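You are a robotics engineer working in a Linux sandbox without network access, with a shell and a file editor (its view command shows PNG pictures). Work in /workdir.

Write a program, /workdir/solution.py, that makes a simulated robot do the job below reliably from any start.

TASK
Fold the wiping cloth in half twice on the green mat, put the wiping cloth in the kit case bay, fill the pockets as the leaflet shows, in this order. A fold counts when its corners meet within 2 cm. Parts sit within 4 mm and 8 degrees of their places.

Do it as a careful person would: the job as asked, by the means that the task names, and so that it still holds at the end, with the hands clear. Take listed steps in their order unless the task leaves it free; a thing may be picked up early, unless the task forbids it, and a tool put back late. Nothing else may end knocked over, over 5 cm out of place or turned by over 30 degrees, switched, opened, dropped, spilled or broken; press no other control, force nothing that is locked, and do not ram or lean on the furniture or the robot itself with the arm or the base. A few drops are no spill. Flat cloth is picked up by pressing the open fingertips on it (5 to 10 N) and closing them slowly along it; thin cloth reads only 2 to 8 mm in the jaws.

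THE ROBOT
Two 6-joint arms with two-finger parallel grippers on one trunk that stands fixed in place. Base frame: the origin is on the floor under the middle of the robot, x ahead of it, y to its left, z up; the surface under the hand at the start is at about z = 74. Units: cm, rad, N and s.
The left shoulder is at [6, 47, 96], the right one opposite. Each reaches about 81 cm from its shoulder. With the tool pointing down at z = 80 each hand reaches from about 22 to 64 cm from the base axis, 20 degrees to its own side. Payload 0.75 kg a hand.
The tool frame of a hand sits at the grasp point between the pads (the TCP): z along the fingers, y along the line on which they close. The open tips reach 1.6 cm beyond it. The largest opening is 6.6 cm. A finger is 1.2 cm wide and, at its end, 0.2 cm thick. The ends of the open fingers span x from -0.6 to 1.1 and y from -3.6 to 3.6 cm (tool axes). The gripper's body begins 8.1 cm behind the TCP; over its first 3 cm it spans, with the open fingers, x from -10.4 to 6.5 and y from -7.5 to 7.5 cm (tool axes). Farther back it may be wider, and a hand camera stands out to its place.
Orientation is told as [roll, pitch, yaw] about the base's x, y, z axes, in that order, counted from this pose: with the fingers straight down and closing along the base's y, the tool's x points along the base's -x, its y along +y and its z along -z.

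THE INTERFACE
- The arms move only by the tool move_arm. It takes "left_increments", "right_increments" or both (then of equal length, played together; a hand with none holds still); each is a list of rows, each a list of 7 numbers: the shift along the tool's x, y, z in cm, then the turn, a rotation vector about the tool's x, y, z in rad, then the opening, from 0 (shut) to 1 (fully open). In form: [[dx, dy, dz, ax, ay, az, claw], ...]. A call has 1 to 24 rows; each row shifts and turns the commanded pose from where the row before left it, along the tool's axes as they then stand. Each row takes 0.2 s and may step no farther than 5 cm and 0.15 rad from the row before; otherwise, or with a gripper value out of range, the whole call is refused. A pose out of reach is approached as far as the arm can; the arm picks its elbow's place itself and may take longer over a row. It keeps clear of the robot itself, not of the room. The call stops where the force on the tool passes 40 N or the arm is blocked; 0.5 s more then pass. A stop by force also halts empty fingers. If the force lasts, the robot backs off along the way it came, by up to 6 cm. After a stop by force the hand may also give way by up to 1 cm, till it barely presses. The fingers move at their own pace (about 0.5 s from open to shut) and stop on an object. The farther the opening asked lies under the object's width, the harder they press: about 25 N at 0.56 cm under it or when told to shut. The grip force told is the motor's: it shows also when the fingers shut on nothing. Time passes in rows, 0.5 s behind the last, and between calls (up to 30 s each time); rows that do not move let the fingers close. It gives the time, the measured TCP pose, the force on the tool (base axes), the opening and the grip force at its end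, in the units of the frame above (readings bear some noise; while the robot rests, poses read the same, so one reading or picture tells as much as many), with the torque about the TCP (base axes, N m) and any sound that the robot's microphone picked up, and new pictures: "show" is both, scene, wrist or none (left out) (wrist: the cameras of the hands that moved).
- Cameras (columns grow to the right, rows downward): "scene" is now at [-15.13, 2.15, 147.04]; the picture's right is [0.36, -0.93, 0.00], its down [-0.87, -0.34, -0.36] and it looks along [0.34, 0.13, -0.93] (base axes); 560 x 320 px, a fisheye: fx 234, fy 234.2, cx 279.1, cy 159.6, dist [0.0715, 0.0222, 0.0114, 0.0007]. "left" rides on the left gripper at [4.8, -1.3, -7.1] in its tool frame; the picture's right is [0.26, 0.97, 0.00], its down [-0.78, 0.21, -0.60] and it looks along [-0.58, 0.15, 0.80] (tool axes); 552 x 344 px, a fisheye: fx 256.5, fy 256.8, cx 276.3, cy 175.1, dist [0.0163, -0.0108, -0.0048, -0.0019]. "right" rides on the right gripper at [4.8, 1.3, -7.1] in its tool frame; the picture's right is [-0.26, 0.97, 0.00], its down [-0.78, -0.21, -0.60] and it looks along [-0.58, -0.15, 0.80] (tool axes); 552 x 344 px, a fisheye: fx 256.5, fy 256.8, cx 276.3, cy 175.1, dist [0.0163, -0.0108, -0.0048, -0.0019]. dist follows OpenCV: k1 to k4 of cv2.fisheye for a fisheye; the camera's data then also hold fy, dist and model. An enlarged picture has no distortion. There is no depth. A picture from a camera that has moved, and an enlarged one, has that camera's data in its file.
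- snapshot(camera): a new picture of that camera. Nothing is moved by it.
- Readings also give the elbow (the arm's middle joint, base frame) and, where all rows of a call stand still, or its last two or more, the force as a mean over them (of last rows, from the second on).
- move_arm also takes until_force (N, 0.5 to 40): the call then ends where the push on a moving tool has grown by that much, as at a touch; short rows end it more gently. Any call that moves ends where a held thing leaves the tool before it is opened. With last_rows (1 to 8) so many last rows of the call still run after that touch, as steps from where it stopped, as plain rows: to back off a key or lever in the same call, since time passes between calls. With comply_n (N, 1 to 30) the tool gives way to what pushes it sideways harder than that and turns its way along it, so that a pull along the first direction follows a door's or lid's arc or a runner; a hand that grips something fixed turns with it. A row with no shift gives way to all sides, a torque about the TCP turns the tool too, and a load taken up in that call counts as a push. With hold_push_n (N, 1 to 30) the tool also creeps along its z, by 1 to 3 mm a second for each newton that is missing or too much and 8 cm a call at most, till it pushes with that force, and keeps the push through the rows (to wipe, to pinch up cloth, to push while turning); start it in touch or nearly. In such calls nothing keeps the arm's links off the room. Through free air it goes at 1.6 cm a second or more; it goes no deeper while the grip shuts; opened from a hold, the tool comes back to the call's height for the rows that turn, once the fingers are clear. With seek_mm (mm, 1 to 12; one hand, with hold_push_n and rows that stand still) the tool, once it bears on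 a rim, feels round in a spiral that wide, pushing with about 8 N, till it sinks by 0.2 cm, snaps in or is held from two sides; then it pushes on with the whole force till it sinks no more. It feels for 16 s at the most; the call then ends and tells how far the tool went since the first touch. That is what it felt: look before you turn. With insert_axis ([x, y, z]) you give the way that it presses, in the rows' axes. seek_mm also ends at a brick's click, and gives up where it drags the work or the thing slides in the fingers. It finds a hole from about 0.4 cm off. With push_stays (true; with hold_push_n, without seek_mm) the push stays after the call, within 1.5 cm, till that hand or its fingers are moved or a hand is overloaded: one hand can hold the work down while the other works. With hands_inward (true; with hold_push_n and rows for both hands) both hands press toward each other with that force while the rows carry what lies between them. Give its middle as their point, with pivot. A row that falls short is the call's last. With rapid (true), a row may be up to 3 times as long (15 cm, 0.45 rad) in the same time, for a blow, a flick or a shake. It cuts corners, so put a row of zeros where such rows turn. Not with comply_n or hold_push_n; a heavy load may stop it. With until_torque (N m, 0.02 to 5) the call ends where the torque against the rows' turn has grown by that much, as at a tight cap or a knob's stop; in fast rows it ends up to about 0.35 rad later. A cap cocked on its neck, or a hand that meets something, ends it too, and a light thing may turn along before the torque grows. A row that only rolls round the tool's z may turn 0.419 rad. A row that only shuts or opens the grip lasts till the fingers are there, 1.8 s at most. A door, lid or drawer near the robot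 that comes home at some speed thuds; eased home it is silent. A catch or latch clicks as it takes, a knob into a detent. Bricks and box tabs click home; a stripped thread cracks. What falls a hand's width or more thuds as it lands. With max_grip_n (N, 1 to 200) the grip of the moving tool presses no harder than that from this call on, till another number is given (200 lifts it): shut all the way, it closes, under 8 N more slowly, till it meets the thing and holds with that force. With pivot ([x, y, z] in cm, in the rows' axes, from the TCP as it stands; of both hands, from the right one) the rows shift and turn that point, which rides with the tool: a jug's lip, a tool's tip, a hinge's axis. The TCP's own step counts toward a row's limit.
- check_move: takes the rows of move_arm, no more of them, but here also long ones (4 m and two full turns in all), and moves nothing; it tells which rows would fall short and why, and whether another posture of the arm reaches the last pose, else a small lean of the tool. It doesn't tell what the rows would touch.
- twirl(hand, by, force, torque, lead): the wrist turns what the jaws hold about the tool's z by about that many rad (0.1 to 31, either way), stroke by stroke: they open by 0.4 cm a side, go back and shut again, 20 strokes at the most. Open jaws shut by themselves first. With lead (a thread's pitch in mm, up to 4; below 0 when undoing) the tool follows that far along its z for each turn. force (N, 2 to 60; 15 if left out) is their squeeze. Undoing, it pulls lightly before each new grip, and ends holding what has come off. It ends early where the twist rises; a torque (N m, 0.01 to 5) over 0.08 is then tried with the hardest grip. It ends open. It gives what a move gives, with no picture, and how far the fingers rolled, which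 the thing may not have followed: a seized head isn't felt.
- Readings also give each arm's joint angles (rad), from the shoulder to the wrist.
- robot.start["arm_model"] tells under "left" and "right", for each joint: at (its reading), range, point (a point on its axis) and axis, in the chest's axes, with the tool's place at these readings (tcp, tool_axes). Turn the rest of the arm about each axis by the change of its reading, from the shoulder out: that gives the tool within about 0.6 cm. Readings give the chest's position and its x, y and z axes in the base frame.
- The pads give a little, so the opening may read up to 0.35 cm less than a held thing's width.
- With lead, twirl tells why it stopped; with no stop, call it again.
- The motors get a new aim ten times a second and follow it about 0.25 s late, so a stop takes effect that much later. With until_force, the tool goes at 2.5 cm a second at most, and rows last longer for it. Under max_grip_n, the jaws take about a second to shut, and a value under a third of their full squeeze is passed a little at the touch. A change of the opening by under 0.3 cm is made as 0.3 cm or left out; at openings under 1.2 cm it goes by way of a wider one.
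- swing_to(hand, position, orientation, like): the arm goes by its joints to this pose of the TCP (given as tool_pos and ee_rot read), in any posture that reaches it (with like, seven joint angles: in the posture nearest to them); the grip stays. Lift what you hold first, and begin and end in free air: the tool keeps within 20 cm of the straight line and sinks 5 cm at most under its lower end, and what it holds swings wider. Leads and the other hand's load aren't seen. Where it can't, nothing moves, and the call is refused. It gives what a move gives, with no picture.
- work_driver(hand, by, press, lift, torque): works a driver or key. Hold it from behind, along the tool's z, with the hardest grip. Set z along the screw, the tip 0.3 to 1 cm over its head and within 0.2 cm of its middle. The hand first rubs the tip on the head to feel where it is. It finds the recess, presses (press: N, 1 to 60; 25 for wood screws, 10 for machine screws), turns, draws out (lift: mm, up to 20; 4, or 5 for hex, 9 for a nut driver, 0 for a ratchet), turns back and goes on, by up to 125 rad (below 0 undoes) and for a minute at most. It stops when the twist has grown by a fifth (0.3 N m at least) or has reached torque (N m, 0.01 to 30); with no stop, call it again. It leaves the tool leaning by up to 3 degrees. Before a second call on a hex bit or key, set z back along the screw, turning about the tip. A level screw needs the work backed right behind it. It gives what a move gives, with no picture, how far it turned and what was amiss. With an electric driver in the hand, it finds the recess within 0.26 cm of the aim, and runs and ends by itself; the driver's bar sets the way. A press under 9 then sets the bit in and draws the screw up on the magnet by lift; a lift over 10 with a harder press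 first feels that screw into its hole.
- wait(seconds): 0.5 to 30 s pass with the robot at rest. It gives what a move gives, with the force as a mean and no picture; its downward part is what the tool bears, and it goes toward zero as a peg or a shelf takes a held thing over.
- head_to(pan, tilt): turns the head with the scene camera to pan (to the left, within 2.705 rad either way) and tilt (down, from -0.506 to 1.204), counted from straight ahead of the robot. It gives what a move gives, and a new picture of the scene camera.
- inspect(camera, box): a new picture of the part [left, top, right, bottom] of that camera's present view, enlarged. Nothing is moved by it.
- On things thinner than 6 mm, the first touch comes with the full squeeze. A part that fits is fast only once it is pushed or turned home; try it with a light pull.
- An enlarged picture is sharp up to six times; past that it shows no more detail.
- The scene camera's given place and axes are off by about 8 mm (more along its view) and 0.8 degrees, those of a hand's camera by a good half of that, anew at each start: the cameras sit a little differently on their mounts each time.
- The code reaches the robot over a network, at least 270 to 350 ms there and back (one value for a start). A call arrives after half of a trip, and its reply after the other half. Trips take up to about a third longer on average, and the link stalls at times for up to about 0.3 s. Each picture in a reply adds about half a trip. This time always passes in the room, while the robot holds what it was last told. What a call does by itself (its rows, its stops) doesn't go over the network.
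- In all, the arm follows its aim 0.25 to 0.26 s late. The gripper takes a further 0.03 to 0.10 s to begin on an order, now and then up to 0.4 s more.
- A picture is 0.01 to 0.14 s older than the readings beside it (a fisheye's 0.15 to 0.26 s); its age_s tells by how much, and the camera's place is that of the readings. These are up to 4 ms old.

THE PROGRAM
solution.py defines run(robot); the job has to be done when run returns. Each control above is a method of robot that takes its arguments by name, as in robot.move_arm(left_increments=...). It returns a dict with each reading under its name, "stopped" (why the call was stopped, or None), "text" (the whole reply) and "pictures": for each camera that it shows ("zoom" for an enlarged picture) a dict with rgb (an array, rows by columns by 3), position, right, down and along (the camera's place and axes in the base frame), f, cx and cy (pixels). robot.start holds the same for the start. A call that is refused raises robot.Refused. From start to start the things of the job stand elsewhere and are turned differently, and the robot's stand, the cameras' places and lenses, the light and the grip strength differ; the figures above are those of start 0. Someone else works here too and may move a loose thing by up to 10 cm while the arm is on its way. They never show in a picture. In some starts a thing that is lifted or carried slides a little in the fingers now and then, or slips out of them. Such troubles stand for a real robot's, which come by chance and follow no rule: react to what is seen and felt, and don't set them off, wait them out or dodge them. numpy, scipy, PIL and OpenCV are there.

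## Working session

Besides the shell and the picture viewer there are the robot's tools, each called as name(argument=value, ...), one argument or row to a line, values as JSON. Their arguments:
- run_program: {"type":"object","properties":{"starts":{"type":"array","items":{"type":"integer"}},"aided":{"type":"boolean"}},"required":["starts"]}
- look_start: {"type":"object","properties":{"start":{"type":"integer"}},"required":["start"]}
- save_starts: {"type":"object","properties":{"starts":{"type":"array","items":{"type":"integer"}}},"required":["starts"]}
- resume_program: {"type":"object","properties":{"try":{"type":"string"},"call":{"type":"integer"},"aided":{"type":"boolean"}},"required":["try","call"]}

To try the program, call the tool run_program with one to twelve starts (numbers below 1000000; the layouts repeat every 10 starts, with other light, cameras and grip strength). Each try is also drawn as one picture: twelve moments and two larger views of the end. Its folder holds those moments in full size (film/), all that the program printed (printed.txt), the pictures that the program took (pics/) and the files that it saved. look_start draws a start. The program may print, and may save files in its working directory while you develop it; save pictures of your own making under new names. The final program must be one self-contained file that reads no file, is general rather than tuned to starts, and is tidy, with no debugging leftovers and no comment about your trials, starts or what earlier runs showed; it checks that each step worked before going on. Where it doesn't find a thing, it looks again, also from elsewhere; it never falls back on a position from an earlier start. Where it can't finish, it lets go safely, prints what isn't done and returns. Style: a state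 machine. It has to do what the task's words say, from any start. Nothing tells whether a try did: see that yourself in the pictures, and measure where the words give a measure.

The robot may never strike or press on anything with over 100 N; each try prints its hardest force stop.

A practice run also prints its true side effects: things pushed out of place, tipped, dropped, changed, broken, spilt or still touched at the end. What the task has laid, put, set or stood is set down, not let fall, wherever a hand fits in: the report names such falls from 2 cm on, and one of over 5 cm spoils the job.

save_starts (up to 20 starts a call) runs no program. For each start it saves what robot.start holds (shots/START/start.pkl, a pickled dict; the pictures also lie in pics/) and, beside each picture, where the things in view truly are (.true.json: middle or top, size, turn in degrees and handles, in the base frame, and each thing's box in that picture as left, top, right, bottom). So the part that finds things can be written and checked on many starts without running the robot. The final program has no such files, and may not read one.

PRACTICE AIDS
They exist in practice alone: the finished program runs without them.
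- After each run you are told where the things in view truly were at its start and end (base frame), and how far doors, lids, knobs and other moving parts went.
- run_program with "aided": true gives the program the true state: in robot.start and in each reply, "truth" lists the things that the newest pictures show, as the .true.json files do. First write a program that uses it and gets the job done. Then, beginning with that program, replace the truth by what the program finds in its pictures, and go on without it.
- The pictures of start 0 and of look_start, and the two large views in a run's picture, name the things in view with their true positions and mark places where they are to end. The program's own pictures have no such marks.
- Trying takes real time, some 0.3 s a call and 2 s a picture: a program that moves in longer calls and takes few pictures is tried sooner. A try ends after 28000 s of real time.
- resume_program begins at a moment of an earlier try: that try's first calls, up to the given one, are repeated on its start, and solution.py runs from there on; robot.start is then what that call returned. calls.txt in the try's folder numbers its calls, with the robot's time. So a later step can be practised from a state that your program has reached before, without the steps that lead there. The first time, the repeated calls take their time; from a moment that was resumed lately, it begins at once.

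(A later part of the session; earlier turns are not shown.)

```bash
cd /workdir; cat dev/base.py dev/f1.py dev/spy.py dev/build.sh; cat dev/k.py; cat dev/s.sh; cat dev/pic.py
```

```text
OPT=dict(op1=4.3,inset=1.8,spine=1.8,single=0,side=.17,facing=-1,op2=5.2,last=0.,short=.5,dy=0.,lead=.27,inset3=8,op3=6.6,thick3=1.1,last3=0.)
def survey(rig):
    rig.move({a:[a.upright([30,45*a.side,106],0)] for a in rig.arms})
    rig.aim_head(0,0.8)
    sc=rig.zoom(rectangle(np.array([46,4,74.]),0,56,62)); mat=find_mat(sc); V=[]
    for dx,dy,z,yaw,lean in ((-14,16,100,0,0),(-16,16,89,0,0),(-6,16,92,.7,.55),(0,17,92,2.6,0),(0,26,97,2.0,0),(-14,17,89,1.5,0)):
        rig.move({a:[a.upright(at(mat,z)+[dx,dy*a.side,0],-yaw*a.side,lean)] for a in rig.arms},still=3)
        V+=[(a,rig.snapshot(a)) for a in rig.arms]
    mat,ag=calibrate_arms(rig,mat,V); ag2=calibrate_scene(rig,mat,sc)
    note('mat',mat*[1,1,57.3],ag,ag2,'rise',rig.left.rise,'dq',*[np.degrees(a.error[6:]) for a in rig.arms])
    pickle.dump((mat,rig.scene_error,[(a.error,a.rise) for a in rig.arms]),open('cal.pkl','wb'))
    return mat
def spread(C):
    D=norm(C[:,None]-C[None]); E=norm((C[:,None]-C[None])[...,:2])
    return 'pairs %s diag %s xy %.1f'%(np.array([D[0,3],D[1,2],D[0,1],D[2,3]]).round(1),np.array([D[0,2],D[1,3]]).round(1),E.max())
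def tell(rig,tag):
    t=TRUTH['wiping cloth']; C=np.array(t['own_corners'])
    note('##',len(rig.robot.log),tag,t['own_corners'],t['lies_open'],t['top_z'],spread(C)); return C
def look(rig,tag,c,w=40):
    rig.zoom(rectangle(at(c,75),0,w,w)); return tell(rig,tag)
def rel(C,yaw=0): return ((C-at(C[1:3].mean(0),74))@rz(yaw)).round(1).tolist()
def true_bay():
    B=np.array(TRUTH['kit case bay']['top']); k=(B-TRUTH['kit case']['centre'])*[1,1,0]; ax=unit(left_of(k))
    to=min([ax,-ax,unit(k),-unit(k)],key=lambda x:abs(wrap(heading(x)+1.571))); return B,to,12.2 if abs(to@ax)>.5 else 9.7
def first(rig,mat,Y):
    park(rig); c=Cloth(rig,mat,54); tell(rig,'start'); note('seen',c.centre,c.length,c.width,c.area)
    goal=np.array([42.,Y,0])
    if not fold_by_hanging(rig,c,goal): return
    c=Cloth(rig,goal,44); C=tell(rig,'fold1'); note('MISS1',(C[3]-C[0])[:2].round(1),(C[2]-C[1])[:2].round(1))
    y=c.axis(LEFT); goal=np.array([38.7,-.2-(OPT['inset']-1.8)/2,0])
    slide(rig,{a:c.centre+y*a.side*11 for a in rig.arms},c.centre,goal,-heading(y)-.1,.3)
    c=Cloth(rig,goal,44); C=tell(rig,'turned'); note('MISS1',(C[3]-C[0])[:2].round(1),(C[2]-C[1])[:2].round(1),'seen',c.corner(AHEAD-LEFT)[:2],c.corner(-AHEAD-LEFT)[:2],heading(c.axis(AHEAD)).round(2))
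    return c
def second(rig,c,mat):
    p=c.centre-AHEAD*5
    if not fold_over(rig,c,28): return
    c=Cloth(rig,p,32,.4); C=tell(rig,'fold2'); note('MISS2',rel(C),spread(C)); return c
def third(rig,c):
    B,to,half=true_bay(); goal=at(B-to*(half+17),0)
    twist(rig,c.centre,goal,wrap(heading(to)-heading(c.axis(-AHEAD))))
    c=Cloth(rig,goal,32,.4); C=tell(rig,'twisted'); note('MISST',rel(C,heading(-to)),spread(C),wrap(heading(to)-heading(c.axis(to))).round(2))
    draw_into_bay(rig,c,B,to,half); C=look(rig,'bay',B,36); note('MISS3',rel(C,heading(-to)),spread(C),TRUTH['wiping cloth']['lies_open'])
def main(robot):
    rig=Rig(robot); mat=survey(rig); v=NO//10%10; Y=[7,2,2,3,3,2,3,4.5,2,2][NO%10]
    var=[dict(),dict(side=.28,inset=5),dict(inset=7,single=1,side=0,facing=1),dict(op2=6.3),dict(side=.28,inset=5,op2=6.3),dict(last=.4,last3=.6)][v%6]
    var['inset3']=[8,4][NO//100%2]; OPT.update(var); note('VAR',var)
    c=first(rig,mat,Y); c=c and second(rig,c,mat); c and third(rig,c)


import os, pickle, time, traceback
np.set_printoptions(precision=2, suppress=True, linewidth=220)
_out = []
def note(*a):
    if not _out: _out.append(open('log.txt', 'w', buffering=1))
    print(*a, file=_out[0])
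TRUTH = {}
NO = int(os.getcwd().split('start')[-1].split('_')[0]) if 'start' in os.getcwd() else 0
class Spy:
    def __init__(s, robot):
        s._r = robot; s.start = robot.start; s.Refused = robot.Refused; s.log = []; s._upd(robot.start); s.t0 = time.time()
        pickle.dump(robot.start, open('start.pkl', 'wb'))
    def _upd(s, r):
        for t in r.get('truth') or []: TRUTH[t['name']] = t
    def __getattr__(s, name):
        def f(**kw):
            t = time.time(); r = getattr(s._r, name)(**kw); s._upd(r)
            s.log.append(dict(n=len(s.log) + 1, name=name, kw=kw, wall=time.time() - t, r={k: v for k, v in r.items() if k != 'pictures'},
                              pics={c: {a: b for a, b in p.items() if a != 'rgb'} for c, p in (r.get('pictures') or {}).items()}))
            if r.get('stopped') or 'out of reach' in r['text']:
                note('   !!', len(s.log), name, r.get('stopped'), [l for l in r['text'].split('\n') if 'out of reach' in l])
            return r
        return f
    def save(s): pickle.dump(s.log, open('log.pkl', 'wb'))
def state(rig, tag, arms=None):
    for a in arms or rig.arms:
        P = a.pose
        note(len(rig.robot.log), tag, a.name[0], P.p, 'tilt', np.degrees(P.R[:2, 2]).round(1), 'F', a.force, 'Tx %.2f' % (P.R.T @ a.torque)[0], 'gap', a.gap, a.squeeze)
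def run(robot):
    spy = Spy(robot)
    try: main(spy)
    except Exception: note(traceback.format_exc()); print(traceback.format_exc()[-600:])
    finally: spy.save(); note('wall', time.time() - spy.t0)
#!/bin/bash
cd /workdir; cat src/[1-8]*.py dev/spy.py "$@" > solution.py; python3 -m py_compile solution.py && echo built
exec(open('/workdir/dev/dry.py').read())
import json,glob,traceback
def fake(centre,l,w,yaw=0):
    c=Cloth0.__new__(Cloth0); c.points=level_grid(at(centre,0),yaw,l,w,.2).reshape(-1,3); c.centre=at(centre,0); c.length,c.width,c.yaw,c.area=l,w,yaw,l*w; return c
Cloth0=Cloth; O=dict(OPT)
for no in range(10):
    T={t['name']:t for t in (lambda j:j if isinstance(j,list) else j['things'])(json.load(open(glob.glob('/workdir/shots/%d/pics/*scene*.true.json'%no)[0])))}
    if 'kit case bay' not in T: print('no bay',no); continue
    rig,bad=dry(no,None); G['TRUTH'].update(T); G['Rig']=lambda r:rig; G['note']=lambda *a:None; rig.zoom=lambda *a:None
    mat=np.array(T['green mat']['top']); G['survey']=lambda r:mat; C=np.array(T['wiping cloth']['own_corners'])
    for G["NO"] in [no+10*v for v in map(int,sys.argv[1:])]:
        n=[0]; rig.robot.log.clear(); G['OPT'].update(O)
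        def cl(rig,c,*a):
            n[0]+=1; k=n[0]
            if k==1: return fake(C.mean(0),32.3,32.3,heading(C[2]-C[1]))
            if k==2: return fake(c,16,32.3)
            if k==3: cl.c=c; return fake(c,32.3,16)
            if k==4: return fake(cl.c,32.3,16)
            if k==5: return fake(c,16,16)
            return fake(c,16,16,heading(G['true_bay']()[1]))
        G['Cloth']=cl
        try: G['main'](None)
        except Exception: print(no,G['NO']," ".join(traceback.format_exc().split()[-40:])[-190:])
        seen=set()
        for b in bad:
            if (b[0],b[1]//4) not in seen: print(G['NO'],b); seen.add((b[0],b[1]//4))
        bad.clear()
#!/bin/bash
for d in /workdir/runs/$1_*; do echo -n "== ${d##*start} "; grep -E "$2" $d/log.txt | sed -E 's/^[0-9]+ LIFT (.) .*gap ([0-9.]+).*/\1\2/; s/array//g; s/np.float64//g; s/move_arm None ."?.?//; s/ hand out of reach, approached as far as the arm can: row [0-9]+//; s/ +/ /g; s/\(\[ ?/[/g; s/ ?\]\)/]/g' | cut -c1-${3:-90} | tr '\n' '|'; echo; done
"pic.py out cols size RUNGLOB tag...: montage of the zooms logged under these tags"
import sys,glob,re
exec(open('/workdir/dev/load.py').read()); sys.path.insert(0,'/workdir/dev'); from mont import mont
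F=[]
for g in sys.argv[4].split(','):
  for d in sorted(glob.glob('/workdir/runs/'+g)):
    r=Run(os.path.basename(d)); T={m[1]:int(m[0]) for m in re.findall(r'## (\d+) (\w+)',open(d+'/log.txt').read())}
    for t in sys.argv[5:]:
        t,_,o=t.partition('@'); ks=[k for k,p in enumerate(r.pics) if p[0]['n']==T.get(t)]
        if ks: F.append(r.pics[ks[0]+int(o or 0)][3])
mont(F,sys.argv[1],int(sys.argv[2]),int(sys.argv[3]))
```

```bash
cd /workdir; cat dev/prim3.py; ls runs | cut -d_ -f1 | uniq -c | tr '\n' ';'; grep -l prim3 dev/*.py; cat dev/e13.py | head -60; dev/s.sh 017 '##' 200
```

```text
def slide(rig,P,c,to,dyaw,z,force=4):
    "P: arm -> point on the cloth; turns it by dyaw about c and shifts c to `to`"
    c,to=at(c,z),at(to,z); k=int(max(abs(dyaw)*12,norm(to-c))/1.2)+2
    way={a:[c+(to-c)*t+rz(dyaw*t)@(at(P[a],z)-c) for t in np.linspace(0,1,k+1)] for a in P}; G={}
    for a in P:
        lean=[l for l in np.arange(0,1,.05) if all(easy(a,tipped(p,a.upright(p,0,l).R)) for p in way[a])][0]
        G[a]=[tipped(p,a.upright(p,-1.2*a.side,lean).R) for p in way[a]]
    up=lambda h:{a:[Pose(G[a][0].p+UP*h,G[a][0].R)] for a in P}
    rig.move(up(8),opening=0); rig.move(up(2),step=2,still=1); rig.move(up(.6),step=.5,still=1)
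    rig.grip(P,[0]*6,hold_push_n=force)
    Q={a:[a.reading_of(g) for g in G[a]] for a in P}
    rig.play({a:[(h.p-g.p,turn_of(h.R@g.R.T),0) for g,h in zip(Q[a],Q[a][1:])]+[(np.zeros(3),np.zeros(3),0)] for a in P},hold_push_n=force)
    state(rig,'slid',P); rise(rig,P,9,step=2)
def fold(rig,far,near,n,thick,tag,lead,rel,op=4.8,inset=1.8,high=7,hrel=1.3,extra=0,stretch=.2,away=.5,fold_at=62.6):
    "far: arm -> corner; near(): arm -> corner"
    L,R=rig.arms; d=np.cross(n,UP); E={a:far[a]-d*a.side*inset for a in far}
    Rs={a:sideways(a,E[a]+n*1.5,n,.55 if thick>.2 else 0) for a in E}
    edge_pinch2(rig,{a:(E[a],n,Rs[a]) for a in E},op,7,thick)
    T={a:at(tip_of(a),74+thick) for a in E}; off={a:((T[a]-far[a])@n,(T[a]-far[a])@d+a.side*stretch) for a in E}
    def path(*ps): return {a:[p[a] for p in ps] for a in E}
    rig.move({a:[tipped(T[a]+UP*3,Rs[a])] for a in E},step=1.5,still=1); state(rig,'LIFT')
    if min(a.gap for a in E)<.08: return None
    pull=fold_at-(far[L][0]+far[R][0])/2
    T={a:T[a]-n*pull+d*a.side*stretch for a in E}
    rig.move({a:[tip_pose(a,T[a]+UP*2.5,Rs[a])] for a in E},step=1.2,still=1)
    F=near('pulled'+tag)
    def pose(t,h,lean,back=0):
        out={}
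        for a in E:
            G=at(F[a]-n*(off[a][0]-extra)+d*off[a][1],74+thick); Re=sideways(a,G,n,.55 if thick>.2 else 0); Q=tilt(n,-lean)@turn(turn_of(Re@Rs[a].T)*min(t,1))@Rs[a]
            out[a]=tip_pose(a,T[a]+(G-T[a])*t+UP*h+tilt(n,-away)@UP*back,Q)
        return out
    rig.move(path(pose(.15,high*.8,0),pose(.45,high,lead*.5),pose(.7,high*.9,lead*.7)),step=1.5,still=1)
    F0=F; F=near('up'+tag); note('   slid',[(F[a]-F0[a])[:2].round(1) for a in E])
    rig.move(path(pose(.88,high*.7,lead),pose(.98,hrel+2,lead)),step=1.5,still=1)
    rig.move(path(pose(1,hrel+.8,lead)),step=.7,still=1); rig.move(path(pose(1,hrel,lead)),step=.5,still=1); state(rig,'laid')
    F1=near('laid'+tag); note('   slid',[(F1[a]-F[a])[:2].round(1) for a in E])
    rig.play({a:[(tilt(n,-lead)@-n*g/2,np.zeros(3),o) for g,o in zip(np.diff([0]+rel),rel)] for a in E})
    rig.move(path(pose(1,hrel,lead,3.5),pose(1,hrel+6,lead*.7,4.5)),step=1)
    rig.move({a:[a.upright([34,max(22,a.pose.p[1]*a.side+8)*a.side,97],-1.3*a.side),a.upright([34,33*a.side,98],-.8*a.side)] for a in E})
    return True

def flat(a,p,yaw,bias=0.):
    p=np.asarray(p,float); side=np.sign(toward(yaw)@(p-a.shoulder))
    for lean in np.arange(0,.8,.02):
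        R=rz(yaw)@ry(-lean*side)@TOOL_DOWN
        if easy(a,Pose(p,R)) and easy(a,Pose(p+UP*4,R)): break
    return Pose(p,R)
def transfer(rig,c,out,yaws,op=5.5):
    R=rig.right; bay=TRUTH['kit case bay']; B=np.array(bay['top']); k=B-TRUTH['kit case']['centre']; ax=unit(np.cross(UP,k*[1,1,0]))
    lo,hi=scan(rig,c,out,-12,12,z=75); e=c+out*hi; full=hi-lo; yaw=wrap(heading(out)+1.571-.8,np.pi)+.8
    Q=flat(R,at(e+out*1.5,76),yaw).R
    edge_pinch2(rig,{R:(e,-out,Q)},op,8,.7); m=tip_of(R); D=(e-m)@out; H=full-D
    to=min([ax,-ax],key=lambda x:abs(wrap(yaw+wrap(heading(x)-heading(out))-.4))); dy=wrap(heading(to)-heading(out))
    def pose(p,h,t=1,lean=0): return tip_pose(R,at(p,74.8+h),rz(dy*t)@tilt(out,-lean)@(Q if t==0 else rz(yaw)@TOOL_DOWN))
    end=B+to*(full/2+1-D); s=end-to*(H+2)
    rig.move({R:[pose(m,3,0,.15),pose(m-out*2,H*.7,0,.1),pose(m-out*4,H+8,0)]},step=1.5,still=2); state(rig,'LIFT',[R]); cloth(rig,'hang3',c,40)
    rig.move({R:[pose(m-out*4+(s-m+out*4)*t,H+8,t) for t in np.linspace(0,1,5)]},step=2.5,still=3)
    rig.move({R:[pose(s,H+1),pose(end-to*(H-2),H-2.5,1,.1),pose(end-to*H/2,H/2,1,.3),pose(end-to*2,2.7,1,.4),pose(end,1.3,1,.4)]},step=1.2,still=1); state(rig,'laid',[R]); cloth(rig,'laid3',B,36)
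    rig.play({R:[(to*g/2,np.zeros(3),o) for g,o in ((1.4,1.4),(1,2.4),(0,2.4))]})
    rig.move({R:[pose(end+to*2,3,1,.4),pose(end+to*3,10,1,.4)]},step=1.2)
    rig.move({R:[R.upright([25,-55,102],0)]}); C=cloth(rig,'bay',B,36); note('MISS3',((C-C[1:3].mean(0))@rz(dy))[:,:2].round(1).tolist(),norm(C[:,None]-C[None]).max().round(1))
      1 002;      3 003;      3 004;      6 005;      6 006;     12 007;      9 008;      8 009;      8 010;      8 011;      8 012;     12 013;      8 014;      8 015;      8 016;      8 017;      1 018;      1 019;      8 020;     10 021;     12 022;     12 023;     12 024;def main(robot):
    rig=Rig(robot); mat=survey(rig); L,R=rig.arms; v=NO//10%10
    lead,rel=[(.35,[1.5,1.5]),(.7,[1.5,1.5]),(.35,[1.5,2.8,4,4]),(.7,[1.5,2.8,4,4])][v%4]; note('VAR',lead,rel[-1])
    rig.move({a:[a.upright([34,33*a.side,98],-1.2*a.side)] for a in rig.arms})
    C=cloth(rig,'start'); c=C.mean(0); d=unit(C[0]-C[1]+C[3]-C[2]); y=max(mat[1]-4.5,0)
    slide(rig,{a:c+d*a.side*12 for a in rig.arms},c,[41,y],1.571-heading(d),74.15); park(rig)
    c=np.array([44,y,74]); C=cloth(rig,'placed',c,44); n=np.cross(UP,unit(C[3]-C[2]))
    def near(tag): C=cloth(rig,tag,c,44); return {L:C[0],R:C[1]}
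    if not fold(rig,{L:C[3],R:C[2]},near,n,.15,'1',lead,rel): return
    C=cloth(rig,'fold1',c,44); note('MISS1',(C[3]-C[0])[:2],(C[2]-C[1])[:2])
    d=unit(C[0]-C[1]); c=(C[0]+C[1])/2+np.cross(d,UP)*8
    slide(rig,{a:c+d*a.side*11 for a in rig.arms},c,[40.5,mat[1]*.6],-heading(d),74.3); park(rig)
    c=np.array([43,0,74]); C=cloth(rig,'turned',c,44); note('MISS1',(C[3]-C[0])[:2],(C[2]-C[1])[:2])
    if abs(C[:,1].mean()-8)>2.5:
        d=unit(C[0]-C[1]); m=(C[0]+C[1])/2+np.cross(d,UP)*8
        slide(rig,{a:m+d*a.side*11 for a in rig.arms},m,[40.5,.5],-heading(d),74.3); park(rig); C=cloth(rig,'turned',c,44)
    e=(C[0]+C[3])/2; f=(C[1]+C[2])/2; n=unit((f-e)*[1,1,0]); d=np.cross(UP,n)
    e=e+n*min((C[0]-e)@n,(C[3]-e)@n)+d*max((C[0]-e)@d,(C[3]-e)@d)
    lo,hi=scan(rig,e+n*3,d,-4,22,w=44); l2,h2=scan(rig,e+d*(hi-2),n,-4,4,w=44); note('edges',lo,hi,l2)
    def near(tag):
        C=cloth(rig,tag,c,44); f=(C[1]+C[2])/2
        if tag[0]=='p': l,h=scan(rig,f-n*1.5,d,-4,22,w=44); l3,h3=scan(rig,f+d*(h-2),n,-4,4,w=44); near.o=d*h+n*h3
        return {L:f,R:f+near.o}
    if not fold(rig,{L:e,R:e+d*hi+n*l2},near,n,.3,'2',lead,rel,op=5.2,hrel=1.5): return
    C=cloth(rig,'fold2',np.array([38,0,74]),28); note('MISS2',(C-C[1:3].mean(0))[:,:2].round(1).tolist())
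== 201 ## 23 start [[30.6, 15.3, 74.1], [33.2, -16.9, 74.1], [65.5, -14.9, 74.1], [62.9, 17.3, 74.1]] 1.0 74.3 [32.3 32.3 32.4 32.4 45.3 46.2]|## 31 placed [[25.1, 16.5, 74.1], [25.2, -15.9, 74.1], [57.2, -16.3, 74.1], [57.2, 16.0, 74.1]] 1.0 74.3 [32. 32.1 32.3 32.4 45.2 45.9]|## 40 pulled1 [[30.1, 17.7, 74.1], [28.4, -14.6, 74.1], [56.9, -16.5, 76.7], [58.0, 14.9, 78.2]] 0.93 79.8 [28.3 28.7 31.5 32.3 42. 43.5]|## 42 up1 [[30.0, 17.7, 74.1], [28.5, -14.6, 74.1], [40.2, -15.2, 80.8], [41.2, 16.7, 79.6]] 0.58 81.8 [12.5 13.5 31.9 32.3 34.2 35.1]|## 46 laid1 [[29.8, 17.7, 74.1], [29.0, -14.6, 74.1], [31.7, -14.8, 75.2], [33.5, 17.3, 75.3]] 0.49 76.6 [ 2.9 3.9 32.2 32.2 32.3 32.6]|## 50 fold1 [[29.7, 17.5, 74.1], [28.9, -14.7, 74.1], [28.9, -15.0, 75.1], [29.7, 15.9, 75.7]] 0.52 75.7 [ 1. 2.3 30.7 30.9 32.2 32.5]|## 58 turned [[54.0, 9.3, 74.1], [22.1, 4.6, 74.0], [21.4, 5.2, 74.6], [52.5, 9.1, 75.6]] 0.51 77.1 [ 1.1 2.1 30.8 31.4 32.2 32.9]|## 69 pulled2 [[58.0, 8.2, 77.4], [30.3, 6.7, 74.1], [29.7, 7.1, 74.8], [58.2, 6.4, 78.5]] 0.45 80.2 [ 1. 2.1 27.9 28.2 28.4 28.7]|## 73 up2 [[40.7, 7.3, 77.7], [25.7, 8.6, 74.1], [25.1, 9.2, 74.8], [40.9, 5.5, 78.8]] 0.36 80.2 [ 1.1 2.1 15.5 16. 16.2 16.7]|## 77 laid2 [[28.6, 8.3, 75.1], [24.7, 8.4, 74.1], [24.0, 8.9, 75.0], [28.7, 6.6, 76.3]] 0.26 78.1 [1.2 2.1 4. 4.6 4.9 5.4]|## 81 fold2 [[24.4, 8.3, 76.1], [24.6, 8.4, 74.1], [23.9, 9.1, 74.5], [23.4, 7.3, 74.1]] 0.27 76.9 [1.1 1.6 1.9 1.9 2. 2.4]|## 90 hang3 [[27.9, 4.1, 77.3], [32.2, 7.2, 76.5], [30.2, 5.3, 74.3], [28.9, 4.5, 74.1]] 0.11 92.7 [1.5 3.4 3.5 4. 4.9 5.4]|## 94 laid3 [[49.3, -27.9, 75.0], [49.2, -31.0, 74.5], [36.6, -19.1, 74.1], [51.4, -20.6, 75.2]] 0.34 79.8 [ 3.1 7.6 10.7 14.9 15.5 17.3]|## 98 bay [[49.4, -27.8, 75.0], [49.3, -30.9, 74.5], [36.7, -19.1, 74.1], [51.4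, -20.9, 74.7]] 0.35 79.5 [ 3.1 7.2 10.2 14.8 15.4 17.3]|
== 212 ## 23 start [[28.0, 17.2, 74.1], [31.8, -14.9, 74.1], [63.9, -11.7, 74.1], [60.1, 20.4, 74.1]] 1.0 74.3 [32.3 32.3 32.3 32.3 45.2 46.1]|## 31 placed [[24.9, 16.6, 74.1], [25.2, -15.8, 74.1], [57.0, -16.0, 74.1], [56.9, 16.3, 74.1]] 1.0 74.5 [31.8 32. 32.3 32.4 45.1 45.8]|## 40 pulled1 [[30.4, 17.0, 74.1], [30.1, -15.4, 74.1], [57.8, -15.8, 80.7], [58.2, 15.7, 78.4]] 0.93 81.0 [28.2 28.5 31.6 32.4 42.1 43.2]|## 42 up1 [[30.3, 17.0, 74.1], [30.1, -15.4, 74.1], [40.0, -15.3, 81.7], [41.1, 16.7, 79.4]] 0.57 81.8 [12. 12.5 32.1 32.4 34.3 34.6]|## 46 laid1 [[30.1, 17.0, 74.1], [30.8, -15.4, 74.1], [32.1, -14.9, 77.4], [33.7, 17.1, 75.3]] 0.49 77.6 [ 3.6 3.8 32.1 32.1 32.4 32.7]|## 50 fold1 [[30.1, 16.8, 74.1], [30.9, -15.5, 74.1], [30.0, -15.1, 74.3], [30.4, 16.0, 75.8]] 0.53 75.9 [ 1. 1.9 31.1 31.5 31.9 32.3]|## 58 turned [[53.8, 9.1, 74.1], [22.0, 4.6, 74.0], [22.2, 5.9, 74.2], [53.1, 8.8, 75.7]] 0.52 76.3 [ 1.3 1.8 31.1 31.4 31.8 32.1]|## 69 pulled2 [[57.5, 7.6, 77.4], [30.0, 7.1, 74.1], [30.3, 8.4, 74.3], [57.5, 8.0, 77.8]] 0.46 79.5 [ 0.6 1.3 27.4 27.4 27.7 27.8]|## 73 up2 [[40.7, 7.3, 77.7], [27.6, 7.7, 74.1], [28.0, 9.0, 74.3], [40.7, 7.7, 78.1]] 0.32 80.3 [ 0.6 1.4 13.3 13.3 13.6 13.7]|## 77 laid2 [[31.0, 7.7, 75.2], [27.2, 8.5, 74.1], [27.8, 9.6, 74.3], [31.0, 8.1, 75.6]] 0.25 78.0 [0.6 1.3 3.8 3.8 4. 4.1]|## 81 fold2 [[26.5, 7.1, 75.9], [26.8, 7.8, 74.1], [27.4, 8.9, 74.3], [25.6, 6.9, 76.2]] 0.26 77.8 [1. 1.3 2. 2.6 2.6 3.3]|## 90 hang3 [[33.3, 8.1, 81.8], [37.5, 3.8, 79.1], [27.8, 4.3, 74.1], [26.7, 2.5, 75.7]] 0.15 93.9 [ 2.6 6.6 10.2 10.6 10.9 11.4]|## 94 laid3 [[53.5, -28.6, 75.5], [46.9, -24.5, 76.0], [38.8, -16.5, 74.2], [35.5, -13.6, 75.3]] 0.33 80.3 [ 4.5 7.8 11.5 15.8 19.1 23.4]|## 98 bay [[53.6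, -28.5, 75.4], [46.9, -24.2, 75.7], [38.8, -16.5, 74.2], [35.2, -13.7, 75.4]] 0.34 80.1 [ 4.7 8. 11.3 15.7 19.1 23.6]|
== 224 ## 23 start [[28.6, 19.7, 74.1], [33.4, -12.2, 74.1], [65.4, -8.0, 74.4], [60.6, 23.9, 74.1]] 1.0 74.4 [32.3 32.3 32.3 32.3 45.2 46.1]|## 31 placed [[24.5, 17.0, 74.1], [25.7, -15.3, 74.1], [57.3, -14.8, 74.1], [56.7, 17.4, 74.1]] 1.0 74.4 [31.6 32.2 32.2 32.3 45.1 45.7]|## 40 pulled1 [[30.2, 18.5, 74.1], [30.1, -13.9, 74.1], [58.5, -14.7, 78.8], [56.9, 16.7, 78.7]] 0.9 80.2 [27.2 28.8 31.4 32.4 40.9 43.9]|## 42 up1 [[29.7, 18.4, 74.1], [30.4, -13.9, 74.1], [40.1, -14.4, 79.9], [40.2, 17.7, 79.5]] 0.57 80.9 [11.3 11.8 32.1 32.3 33.5 34.9]|## 46 laid1 [[29.6, 18.5, 74.1], [30.4, -13.8, 74.1], [32.6, -13.7, 76.1], [33.0, 18.2, 75.5]] 0.47 76.9 [ 3. 3.7 31.9 32.1 32.3 32.4]|## 50 fold1 [[29.4, 18.3, 74.1], [30.4, -14.0, 74.1], [30.0, -13.4, 75.2], [30.2, 17.7, 75.8]] 0.52 76.0 [ 1.3 2. 31.1 31.7 31.7 32.3]|## 58 turned [[51.6, 9.9, 74.1], [20.1, 5.6, 74.1], [20.2, 6.4, 74.8], [51.1, 8.9, 75.8]] 0.5 75.9 [ 1.1 2. 31. 31.2 31.6 31.8]|## 69 pulled2 [[54.3, 9.4, 75.7], [28.3, 2.1, 74.1], [28.3, 2.9, 74.8], [54.2, 8.2, 77.9]] 0.44 80.2 [ 1.1 2.5 26.6 26.8 26.9 27.1]|## 73 up2 [[39.2, 4.7, 78.0], [27.4, 2.8, 74.1], [27.4, 3.6, 74.7], [39.0, 3.6, 80.2]] 0.31 81.1 [ 1. 2.5 12.3 12.6 12.8 13.1]|## 77 laid2 [[30.5, 2.8, 75.6], [27.3, 2.9, 74.1], [27.3, 3.6, 74.6], [30.2, 1.7, 77.7]] 0.24 78.7 [0.9 2.4 3.4 3.5 4.7 4.8]|## 81 fold2 [[26.8, 3.1, 76.2], [27.2, 2.9, 74.1], [27.2, 3.9, 74.3], [25.5, 2.9, 74.3]] 0.27 77.1 [1. 1.7 2. 2.1 2.1 2.3]|## 90 hang3 [[29.2, -2.5, 79.4], [36.2, 2.2, 77.6], [33.5, -1.0, 74.1], [31.3, -1.4, 74.1]] 0.11 94.6 [2.2 5.5 5.8 7. 7. 8.6]|## 94 laid3 [[51.0, -27.1, 75.9], [49.8, -28.9, 74.5], [37.0, -18.3, 75.0], [42.9, -17.6, 76.0]] 0.3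 80.0 [ 2.6 6. 12.5 13.3 16.6 16.6]|## 98 bay [[51.2, -28.1, 76.1], [50.0, -29.2, 74.5], [36.5, -17.9, 76.8], [43.1, -18.3, 76.5]] 0.32 79.8 [ 2.3 6.6 12.7 13.1 17.8 17.9]|
== 235 ## 23 start [[34.1, 20.3, 74.1], [34.7, -12.0, 74.1], [67.0, -12.1, 74.1], [66.5, 20.2, 74.1]] 1.0 74.3 [32.3 32.3 32.3 32.4 45.3 46.2]|## 31 placed [[25.1, 16.3, 74.1], [25.2, -16.0, 74.1], [57.4, -16.4, 74.1], [57.1, 15.9, 74.1]] 1.0 74.3 [32. 32.2 32.3 32.3 45.1 46. ]|## 40 pulled1 [[29.1, 16.0, 74.1], [29.8, -16.3, 74.1], [57.9, -16.2, 78.1], [57.0, 15.1, 78.2]] 0.91 79.8 [28.2 28.4 31.3 32.3 41.7 43.4]|## 42 up1 [[29.1, 16.0, 74.1], [29.8, -16.3, 74.1], [40.2, -16.6, 79.4], [39.5, 15.3, 79.4]] 0.57 81.0 [11.7 11.7 31.9 32.3 33.5 34.8]|## 46 laid1 [[29.0, 16.1, 74.1], [30.2, -16.2, 74.1], [32.5, -16.4, 75.3], [31.9, 15.5, 75.1]] 0.48 76.6 [ 2.6 3.1 31.8 31.9 32.3 32.7]|## 50 fold1 [[28.8, 16.2, 74.1], [30.1, -16.2, 74.1], [29.1, -16.1, 75.3], [28.8, 15.2, 75.5]] 0.54 76.0 [ 1.6 1.7 31.3 31.5 32.3 32.4]|## 58 turned [[53.3, 8.7, 74.1], [21.4, 4.3, 73.5], [21.0, 6.0, 74.3], [52.3, 8.6, 75.5]] 0.53 76.6 [ 1.7 1.9 31.3 31.4 32.2 32.4]|## 69 pulled2 [[56.5, 7.7, 77.4], [29.5, 4.8, 74.1], [29.2, 6.4, 74.9], [56.5, 7.6, 79.3]] 0.47 80.1 [ 1.8 1.9 27.4 27.4 27.6 27.7]|## 73 up2 [[39.7, 5.8, 78.1], [28.4, 5.3, 74.1], [28.2, 6.9, 74.9], [39.7, 5.6, 80.0]] 0.33 80.5 [ 1.8 1.9 12. 12. 12.6 12.8]|## 77 laid2 [[31.3, 5.3, 75.4], [28.6, 5.3, 74.1], [28.7, 6.9, 75.1], [31.2, 5.1, 77.3]] 0.27 78.1 [1.9 1.9 3. 3.1 3.8 4.1]|## 81 fold2 [[29.1, 4.3, 76.0], [28.6, 5.1, 74.1], [28.5, 6.8, 74.8], [27.5, 5.5, 75.2]] 0.27 77.3 [1.6 1.7 1.8 2.1 2.2 2.8]|## 90 hang3 [[33.4, 5.7, 80.7], [39.1, 4.1, 77.5], [36.0, 6.0, 78.0], [34.2, 6.3, 77.9]] 0.1 94.0 [1.8 3. 3.7 3.8 5.4 6.7]|## 94 laid3 [[38.5, -24.3, 76.3], [41.9, -26.8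, 74.5], [37.2, -25.9, 74.5], [35.7, -25.2, 74.9]] 0.24 78.2 [1.7 2.7 3.3 4.6 4.8 6.4]|## 98 bay [[38.4, -24.2, 76.3], [41.9, -26.7, 74.5], [37.1, -25.7, 74.5], [35.6, -25.1, 74.9]] 0.25 78.5 [1.7 2.7 3.3 4.7 4.9 6.5]|
== 260 ## 23 start [[30.6, 25.3, 74.1], [33.3, -6.9, 74.1], [65.5, -4.9, 74.1], [62.9, 27.3, 74.1]] 1.0 74.3 [32.3 32.3 32.3 32.4 45.2 46.2]|## 31 placed [[25.2, 22.4, 74.1], [25.3, -9.9, 74.1], [57.5, -10.4, 74.1], [57.2, 22.0, 74.1]] 1.0 74.3 [32. 32.2 32.3 32.4 45.1 46. ]|## 40 pulled1 [[29.7, 22.5, 74.1], [29.8, -9.9, 74.1], [58.2, -10.2, 77.4], [57.7, 21.5, 78.2]] 0.93 79.7 [28.3 28.6 31.7 32.4 42.2 43.5]|## 42 up1 [[29.4, 22.5, 74.1], [30.0, -9.9, 74.1], [40.6, -10.0, 79.2], [40.6, 22.3, 79.5]] 0.57 81.0 [11.8 12.4 32.3 32.4 34.3 34.8]|## 46 laid1 [[29.1, 22.6, 74.1], [30.4, -9.6, 74.1], [33.2, -9.8, 75.6], [32.7, 22.6, 75.2]] 0.49 76.7 [ 3.2 3.8 32.2 32.3 32.4 32.7]|## 50 fold1 [[29.0, 22.6, 74.1], [30.3, -9.3, 74.1], [30.3, -8.9, 75.4], [30.7, 22.5, 76.0]] 0.52 76.0 [ 1.4 2.6 31.4 31.6 31.9 31.9]|## 58 turned [[53.9, 14.7, 74.1], [21.9, 10.6, 74.0], [22.2, 11.5, 74.8], [53.7, 13.4, 76.0]] 0.48 77.2 [ 1.2 2.3 31.6 31.9 32. 32.3]|## 66 turned [[55.6, 8.6, 74.1], [23.8, 8.2, 74.1], [24.3, 9.1, 74.9], [55.3, 7.2, 76.0]] 0.5 76.3 [ 1.3 2.4 31.1 31.3 31.6 31.8]|## 77 pulled2 [[57.9, 7.1, 78.3], [30.5, 9.1, 74.1], [31.0, 9.4, 75.1], [58.0, 6.3, 79.1]] 0.46 79.3 [ 1.1 1.2 27.2 27.5 27.8 28.1]|## 81 up2 [[40.8, 8.7, 79.1], [25.4, 10.0, 74.1], [25.9, 10.4, 75.1], [41.0, 7.7, 79.8]] 0.34 79.9 [ 1.2 1.2 15.5 16. 16.2 16.8]|## 85 laid2 [[28.4, 10.4, 76.8], [25.3, 10.0, 74.1], [25.9, 10.4, 75.2], [28.7, 9.3, 77.5]] 0.26 77.6 [1.3 1.3 3. 3.8 4.1 4.9]|## 89 fold2 [[26.7, 11.3, 75.4], [25.8, 10.1, 74.1], [26.3, 10.7, 74.7], [25.3, 10.0, 75.7]] 0.26 76.9 [1. 1. 1.6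 1.7 1.9 2. ]|## 98 hang3 [[32.2, 8.0, 78.0], [36.3, 5.3, 76.9], [33.1, 6.9, 76.9], [31.1, 5.3, 76.6]] 0.09 93.4 [1.8 2.6 3.2 3.6 5. 5.2]|## 102 laid3 [[60.9, -19.4, 74.5], [57.8, -22.4, 74.5], [59.1, -21.6, 74.5], [57.8, -17.5, 74.5]] 0.22 79.3 [1.5 2.8 3.6 4.3 4.3 4.9]|## 106 bay [[61.1, -20.7, 74.5], [57.8, -23.2, 74.5], [59.1, -22.7, 74.5], [58.1, -18.5, 74.6]] 0.24 78.2 [1.4 2.8 3.7 4.1 4.3 4.7]|
== 343 ## 23 start [[24.3, 23.9, 74.1], [22.4, -8.4, 74.1], [54.5, -10.9, 74.1], [56.5, 21.3, 74.1]] 1.0 74.3 [32.2 32.3 32.3 32.4 45.2 46.1]|## 31 placed [[24.4, 18.1, 74.1], [24.5, -14.3, 74.1], [56.6, -14.8, 74.1], [56.4, 17.6, 74.1]] 1.0 74.3 [32. 32.1 32.4 32.4 45.1 46. ]|## 40 pulled1 [[29.9, 18.0, 74.1], [30.3, -14.3, 74.1], [58.5, -14.3, 77.7], [57.9, 17.1, 78.5]] 0.93 79.9 [28.4 28.4 31.4 32.3 42. 43.3]|## 42 up1 [[29.9, 18.0, 74.1], [30.3, -14.4, 74.1], [41.6, -14.7, 78.7], [41.2, 17.3, 79.0]] 0.59 80.4 [12.2 12.3 32. 32.4 33.9 35. ]|## 46 laid1 [[29.7, 18.1, 74.1], [30.8, -14.2, 74.1], [34.4, -14.4, 75.1], [33.6, 17.8, 75.2]] 0.5 76.5 [ 3.7 4.1 32.1 32.2 32.3 32.9]|## 50 fold1 [[16.7, 32.0, 74.1], [35.6, 5.7, 74.1], [29.5, 15.6, 75.1], [35.0, 32.8, 97.1]] 0.46 97.4 [11.7 20.8 28.5 29.4 32.4 35.5]|## 58 turned [[46.9, 12.2, 74.2], [23.2, 7.0, 74.1], [34.3, 10.4, 75.2], [58.8, -3.4, 75.1]] 0.44 77.6 [11.7 12.8 19.6 24.3 28.1 37.1]|## 66 turned [[52.7, 7.3, 74.1], [23.8, 7.4, 74.1], [35.2, 9.4, 75.1], [58.4, -4.8, 75.2]] 0.45 77.5 [11.6 13.4 17.7 27.2 28.9 36.7]|
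== 356 ## 23 start [[24.7, 23.4, 74.1], [28.5, -8.7, 74.1], [60.6, -5.5, 74.1], [56.8, 26.6, 74.1]] 1.0 74.3 [32.3 32.3 32.3 32.3 45.2 46.1]|## 31 placed [[24.5, 17.8, 74.1], [25.0, -14.6, 74.1], [57.0, -14.7, 74.1], [56.6, 17.7, 74.1]] 1.0 74.3 [32. 32.1 32.4 32.4 45.2 46. ]|## 40 pulled1 [[30.1, 18.3, 74.1], [30.3, -14.1, 74.1], [58.3, -14.3, 78.0], [57.8, 17.5, 78.5]] 0.93 79.9 [28.1 28.3 31.8 32.4 42.1 43.3]|## 42 up1 [[29.9, 18.3, 74.1], [30.4, -14.1, 74.1], [40.7, -14.5, 79.2], [40.2, 17.9, 79.4]] 0.57 80.8 [11.5 11.6 32.4 32.4 33.9 34.9]|## 46 laid1 [[29.5, 18.4, 74.1], [31.1, -14.0, 74.1], [33.2, -14.2, 75.4], [32.5, 18.3, 75.3]] 0.49 76.6 [ 2.5 3.2 32.4 32.4 32.5 32.8]|## 50 fold1 [[29.4, 18.1, 74.1], [31.1, -14.2, 74.1], [30.6, -14.4, 75.6], [33.7, 17.3, 74.4]] 0.49 76.1 [ 1.6 4.4 31.6 31.9 32.3 32.6]|## 58 turned [[51.2, 9.9, 74.1], [19.2, 5.7, 74.1], [18.6, 7.2, 75.0], [50.2, 10.3, 75.5]] 0.53 76.7 [ 1.8 1.8 31.4 31.8 32.3 32.7]|## 69 pulled2 [[57.3, 9.6, 77.5], [29.7, 6.9, 74.1], [29.2, 8.3, 75.0], [56.8, 10.9, 80.6]] 0.48 80.9 [ 1.7 3.4 27.9 28.2 28.2 28.3]|## 73 up2 [[39.9, 8.5, 77.5], [26.3, 8.4, 74.1], [25.9, 9.9, 75.0], [39.4, 9.7, 80.6]] 0.35 80.7 [ 1.8 3.4 14. 14.3 14.6 14.7]|## 77 laid2 [[29.2, 9.1, 75.0], [26.0, 7.9, 74.1], [25.2, 9.3, 74.1], [28.6, 10.3, 78.1]] 0.27 78.3 [1.6 3.4 3.5 4.1 5.3 5.3]|## 81 fold2 [[25.0, 7.3, 75.7], [26.0, 8.2, 74.1], [25.4, 9.8, 74.1], [24.1, 9.2, 74.2]] 0.28 77.7 [1.4 1.7 2.1 2.1 2.6 3. ]|## 90 hang3 [[25.6, 2.6, 81.5], [29.3, -3.7, 78.9], [25.4, 0.4, 79.2], [23.6, -0.4, 80.4]] 0.09 96.0 [2.3 3.2 3.8 5.7 6.8 7.8]|## 94 laid3 [[29.0, -26.2, 75.6], [33.9, -30.5, 74.5], [29.4, -24.9, 74.7], [28.3, -25.1, 74.5]] 0.24 80.7 [1.1 1.6 1.7 6.6 7.2 7.8]|## 98 bay [[28.9, -25.9, 75.8], [33.9, -30.4, 74.5], [29.5, -24.8, 74.8], [28.3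, -25.1, 74.5]] 0.27 77.3 [1.3 1.6 1.6 6.9 7.1 7.7]|
== 377 ## 23 start [[25.6, 20.3, 74.1], [28.3, -11.9, 74.1], [60.5, -9.9, 74.1], [57.9, 22.3, 74.1]] 1.0 74.3 [32.3 32.3 32.3 32.4 45.2 46.2]|## 31 placed [[24.7, 19.8, 74.1], [24.9, -12.5, 74.1], [57.0, -12.8, 74.1], [56.7, 19.5, 74.1]] 1.0 74.3 [32. 32.1 32.3 32.3 45.1 45.9]|## 40 pulled1 [[30.0, 20.4, 74.1], [29.5, -11.9, 74.1], [57.9, -12.6, 77.6], [57.8, 18.9, 78.4]] 0.93 80.0 [28.2 28.6 31.5 32.3 42. 43.4]|## 42 up1 [[29.8, 20.4, 74.1], [29.7, -11.9, 74.1], [40.5, -12.1, 79.9], [40.9, 20.1, 79.4]] 0.57 81.0 [12.3 12.3 32.2 32.3 34.3 34.7]|## 46 laid1 [[29.6, 20.4, 74.1], [30.2, -11.9, 74.1], [32.6, -11.9, 75.5], [33.4, 20.4, 75.2]] 0.48 76.7 [ 2.8 4. 32.3 32.3 32.5 32.5]|## 50 fold1 [[29.5, 20.2, 74.1], [30.2, -12.1, 74.1], [29.5, -12.0, 74.8], [29.7, 18.9, 75.7]] 0.53 75.8 [ 1. 2.1 30.9 31. 32.2 32.3]|## 58 turned [[51.4, 12.8, 74.1], [19.4, 8.5, 74.1], [19.0, 9.5, 74.8], [50.2, 12.7, 75.6]] 0.52 76.9 [ 1.3 1.9 31.1 31.4 32.3 32.6]|## 66 turned [[52.6, 8.7, 74.1], [20.6, 7.8, 74.1], [20.5, 8.9, 74.8], [51.5, 8.6, 75.7]] 0.51 76.7 [ 1.3 1.9 31. 31. 32. 32.1]|## 77 pulled2 [[58.8, 7.4, 77.3], [30.9, 8.4, 74.1], [30.8, 9.2, 74.8], [58.3, 7.7, 80.5]] 0.46 80.5 [ 1.1 3.3 28.1 28.1 28.1 28.2]|## 81 up2 [[41.4, 8.0, 77.7], [29.3, 8.8, 74.1], [29.1, 9.7, 74.8], [41.0, 8.0, 80.9]] 0.32 80.9 [ 1.2 3.2 12.6 12.8 13.5 13.6]|## 85 laid2 [[32.6, 8.3, 75.1], [28.5, 8.7, 74.1], [28.3, 9.5, 74.9], [32.1, 8.5, 78.3]] 0.25 78.3 [1.1 3.2 4.2 4.5 5.2 5.5]|## 89 fold2 [[28.3, 9.0, 76.1], [29.2, 9.0, 74.1], [28.9, 9.9, 74.3], [27.0, 9.7, 74.1]] 0.27 76.9 [1. 1.9 2.1 2.2 2.3 2.5]|## 98 hang3 [[30.7, 1.6, 78.0], [32.4, 0.6, 74.8], [31.7, 1.3, 75.3], [30.1, -0.2, 75.9]] 0.1 93.5 [1.1 2.3 2.7 2.8 2.9 3.8]|## 102 laid3 [[24.9, -22.5, 76.1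], [26.8, -23.1, 74.5], [26.2, -21.1, 74.9], [25.3, -23.3, 74.5]] 0.22 80.0 [1.5 1.8 2.1 2.3 2.4 2.6]|## 106 bay [[24.9, -22.5, 76.2], [26.8, -23.1, 74.5], [26.2, -21.1, 74.9], [25.3, -23.3, 74.5]] 0.24 78.5 [1.5 1.9 2.1 2.3 2.4 2.6]|
```

```bash
cd /workdir; dev/s.sh 024 'VAR|MISS2|depth|shift' 140; cat dev/dry.py; cat dev/load.py
```

```text
== 401 VAR {'inset3': 8}|depth [(3.1), (3.3)]|shift [-0.07 2.2 0. ]|MISS2 [[5.7, 1.0, 0.9], [0.6, 0.1, 0.1], [-0.6, -0.1, 0.1], [4.8, 0.8, 2.6]] pairs [1.9 1.1 5.2 6. ] diag [6.3 5. ] xy 6.3|depth 5.127621309125446 0.0054325728570868695|
== 412 VAR {'side': 0.28, 'inset': 5, 'inset3': 8}|
== 425 VAR {'inset': 7, 'single': 1, 'side': 0, 'facing': 1, 'inset3': 8}|depth [(3.3)]|shift [-1.99 0.54 0. ]|MISS2 [[-1.1, 0.8, 1.4], [0.6, -0.0, 0.1], [-0.6, 0.1, 0.1], [-1.9, 0.5, 0.8]] pairs [1.1 1.1 2.2 1.6] diag [1.6 2.6] xy 2.5|depth 5.781813410658293 0.3697268995401023|
== 436 VAR {'op2': 6.3, 'inset3': 8}|depth [(4.5), (4.6)]|shift [-1.8 -0.12 0. ]|MISS2 [[5.4, 1.1, 0.9], [0.4, 0.1, 0.1], [-0.4, -0.1, 0.4], [3.9, 0.5, 0.8]] pairs [1.6 1. 5.2 4.5] diag [6. 3.6] xy 6.0|depth 6.416956104606771 1.379470025434592|
== 449 VAR {'side': 0.28, 'inset': 5, 'op2': 6.3, 'inset3': 8}|
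== 451 VAR {'last': 0.4, 'last3': 0.6, 'inset3': 8}|depth [(3.3), (3.1)]|shift [-3.86 1.49 0. ]|MISS2 [[6.2, 2.2, 1.2], [0.3, 0.2, 0.1], [-0.4, -0.2, 0.5], [-1.2, 1.2, 0.6]] pairs [7.5 0.9 6.4 1.6] diag [7.1 1.9] xy 7.5|depth 5.921508348392495 0.007760227391859618|
== 503 VAR {'inset3': 4}|depth [(3.4), (3.5)]|shift [-1.1 -2.06 0. ]|MISS2 [[5.7, 1.7, 0.8], [0.4, 0.1, 0.1], [-0.4, -0.1, 0.1], [-1.8, 0.0, 0.3]] pairs [7.7 0.8 5.6 1.4] diag [6.4 2.2] xy 7.7|depth 5.78037166962461 3.385053960656771|
== 514 VAR {'side': 0.28, 'inset': 5, 'inset3': 4}|
== 527 VAR {'inset': 7, 'single': 1, 'side': 0, 'facing': 1, 'inset3': 4}|depth [(3.3)]|shift [-2.64 -0.05 0. ]|MISS2 [[1.7, 0.8, 2.1], [0.4, 0.2, 0.1], [-0.3, -0.2, 0.2], [-0.4, 0.5, 2.4]] pairs [2.1 0.9 2.5 2.3] diag [3. 2.5] xy 2.3|depth 6.246754102570971 5.498781529189529|
== 538 VAR {'op2': 6.3, 'inset3': 4}|depth [(4.7), (4.5)]|shift [0.56 0.37 0. ]|MISS2 [[2.8, 2.1, 2.1], [0.4, 0.0, 0.1], [-0.4, -0.1, 0.4], [-3.1, 3.7, 0.1]] pairs [6.4 1. 3.8 4.6] diag [4.3 5.1] xy 6.1|depth 6.0323850336421545 4.252901335825709|
== 540 VAR {'side': 0.28, 'inset': 5, 'op2': 6.3, 'inset3': 4}|depth [(4.4), (4.5)]|shift [-5.54 0.47 0. ]|MISS2 [[1.9, 0.3, 1.9], [1.0, 0.1, 0.1], [-1.0, -0.0, 0.0], [0.7, 0.2, 1.0]] pairs [1.5 2. 2. 2. ] diag [3.5 1. ] xy 2.9|depth 6.503364004785266 5.86351683476181|
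== 552 VAR {'last': 0.4, 'last3': 0.6, 'inset3': 4}|depth [(3.0), (3.0)]|shift [-1.36 1.51 0. ]|MISS2 [[8.0, 2.2, 0.9], [0.3, 0.1, 0.1], [-0.3, -0.1, 0.2], [-0.4, 0.1, 0.7]] pairs [8.7 0.6 8. 0.5] diag [8.6 0.9] xy 8.7|depth 5.295535564540163 3.4886805215908367|
"kinematic dry run of solution.py with a fake robot and a fake cloth"
import pickle,sys,os,numpy as np
os.makedirs('/tmp/dry',exist_ok=True); os.chdir('/tmp/dry')
G={}; exec(open('/workdir/solution.py').read(),G); globals().update(G)
LIM=np.array([[-3.05,3.05],[-1.8,1.22],[.04,3.1],[-3.05,3.05],[-1.83,2.19],[-3.05,3.05]])
def margin(a,g):
    q=a.inverse(g); return min((q-LIM[:,0]).min(),(LIM[:,1]-q).min(),(q[4]-.2),(60.3-norm(g.p-g.R[:,2]*a.HAND-a.shoulder))/10)
def dry(no,hook):
    st=pickle.load(open('/workdir/shots/%d/start.pkl'%(no%10),'rb'))
    class F: start=st; log=[]
    rig=Rig(F()); bad=[]
    def play(rows,**o):
        for a,rs in rows.items():
            p,R=a.read
            for s,w,g in rs:
                p,R=p+s,turn(w)@R; m=margin(a,Pose(p,R))
                if m<.02: bad.append((a.name,len(F.log),p.round(0).tolist(),a.inverse(Pose(p,R)).round(1).tolist()))
            a.read=Pose(p,R); a.aim=R; a.opening=g; a.gap=max(g,.2)
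        F.log.append(1); return True
    rig.play=play; return rig,bad
import pickle,json,glob,os,sys,cv2,numpy as np
G={}; exec(''.join(open(f).read() for f in sorted(glob.glob('/workdir/src/[1-8]*.py'))),G); globals().update(G)
np.set_printoptions(precision=2,suppress=True,linewidth=220)
class Run:
    def __init__(s,name):
        s.d='/workdir/runs/'+name+'/'; s.start=pickle.load(open(s.d+'start.pkl','rb')); s.log=pickle.load(open(s.d+'log.pkl','rb'))
        s.rig=Rig(s); s.mat,s.rig.scene_error,E=pickle.load(open(s.d+'cal.pkl','rb'))
        for a,(e,r) in zip(s.rig.arms,E): a.error,a.rise=e,r
        files=sorted(f for f in glob.glob(s.d+'pics/*.png') if not os.path.basename(f).startswith('000')); s.pics=[]
        for e in s.log:
            for c,p in e['pics'].items():
                if files: s.pics.append((e,c,p,files.pop(0)))
    def view(s,k):
        e,c,p,f=s.pics[k]; cam=e['kw'].get('camera',c); arm={a.name:a for a in s.rig.arms}.get(cam)
        return s.rig.corrected(View(dict(p,rgb=cv2.imread(f)[:,:,::-1])),arm)
    def truth(s,k): return {t['name']:t for t in s.pics[k][0]['r'].get('truth') or []}
    def zooms(s): return [k for k,p in enumerate(s.pics) if p[1]=='zoom']
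```

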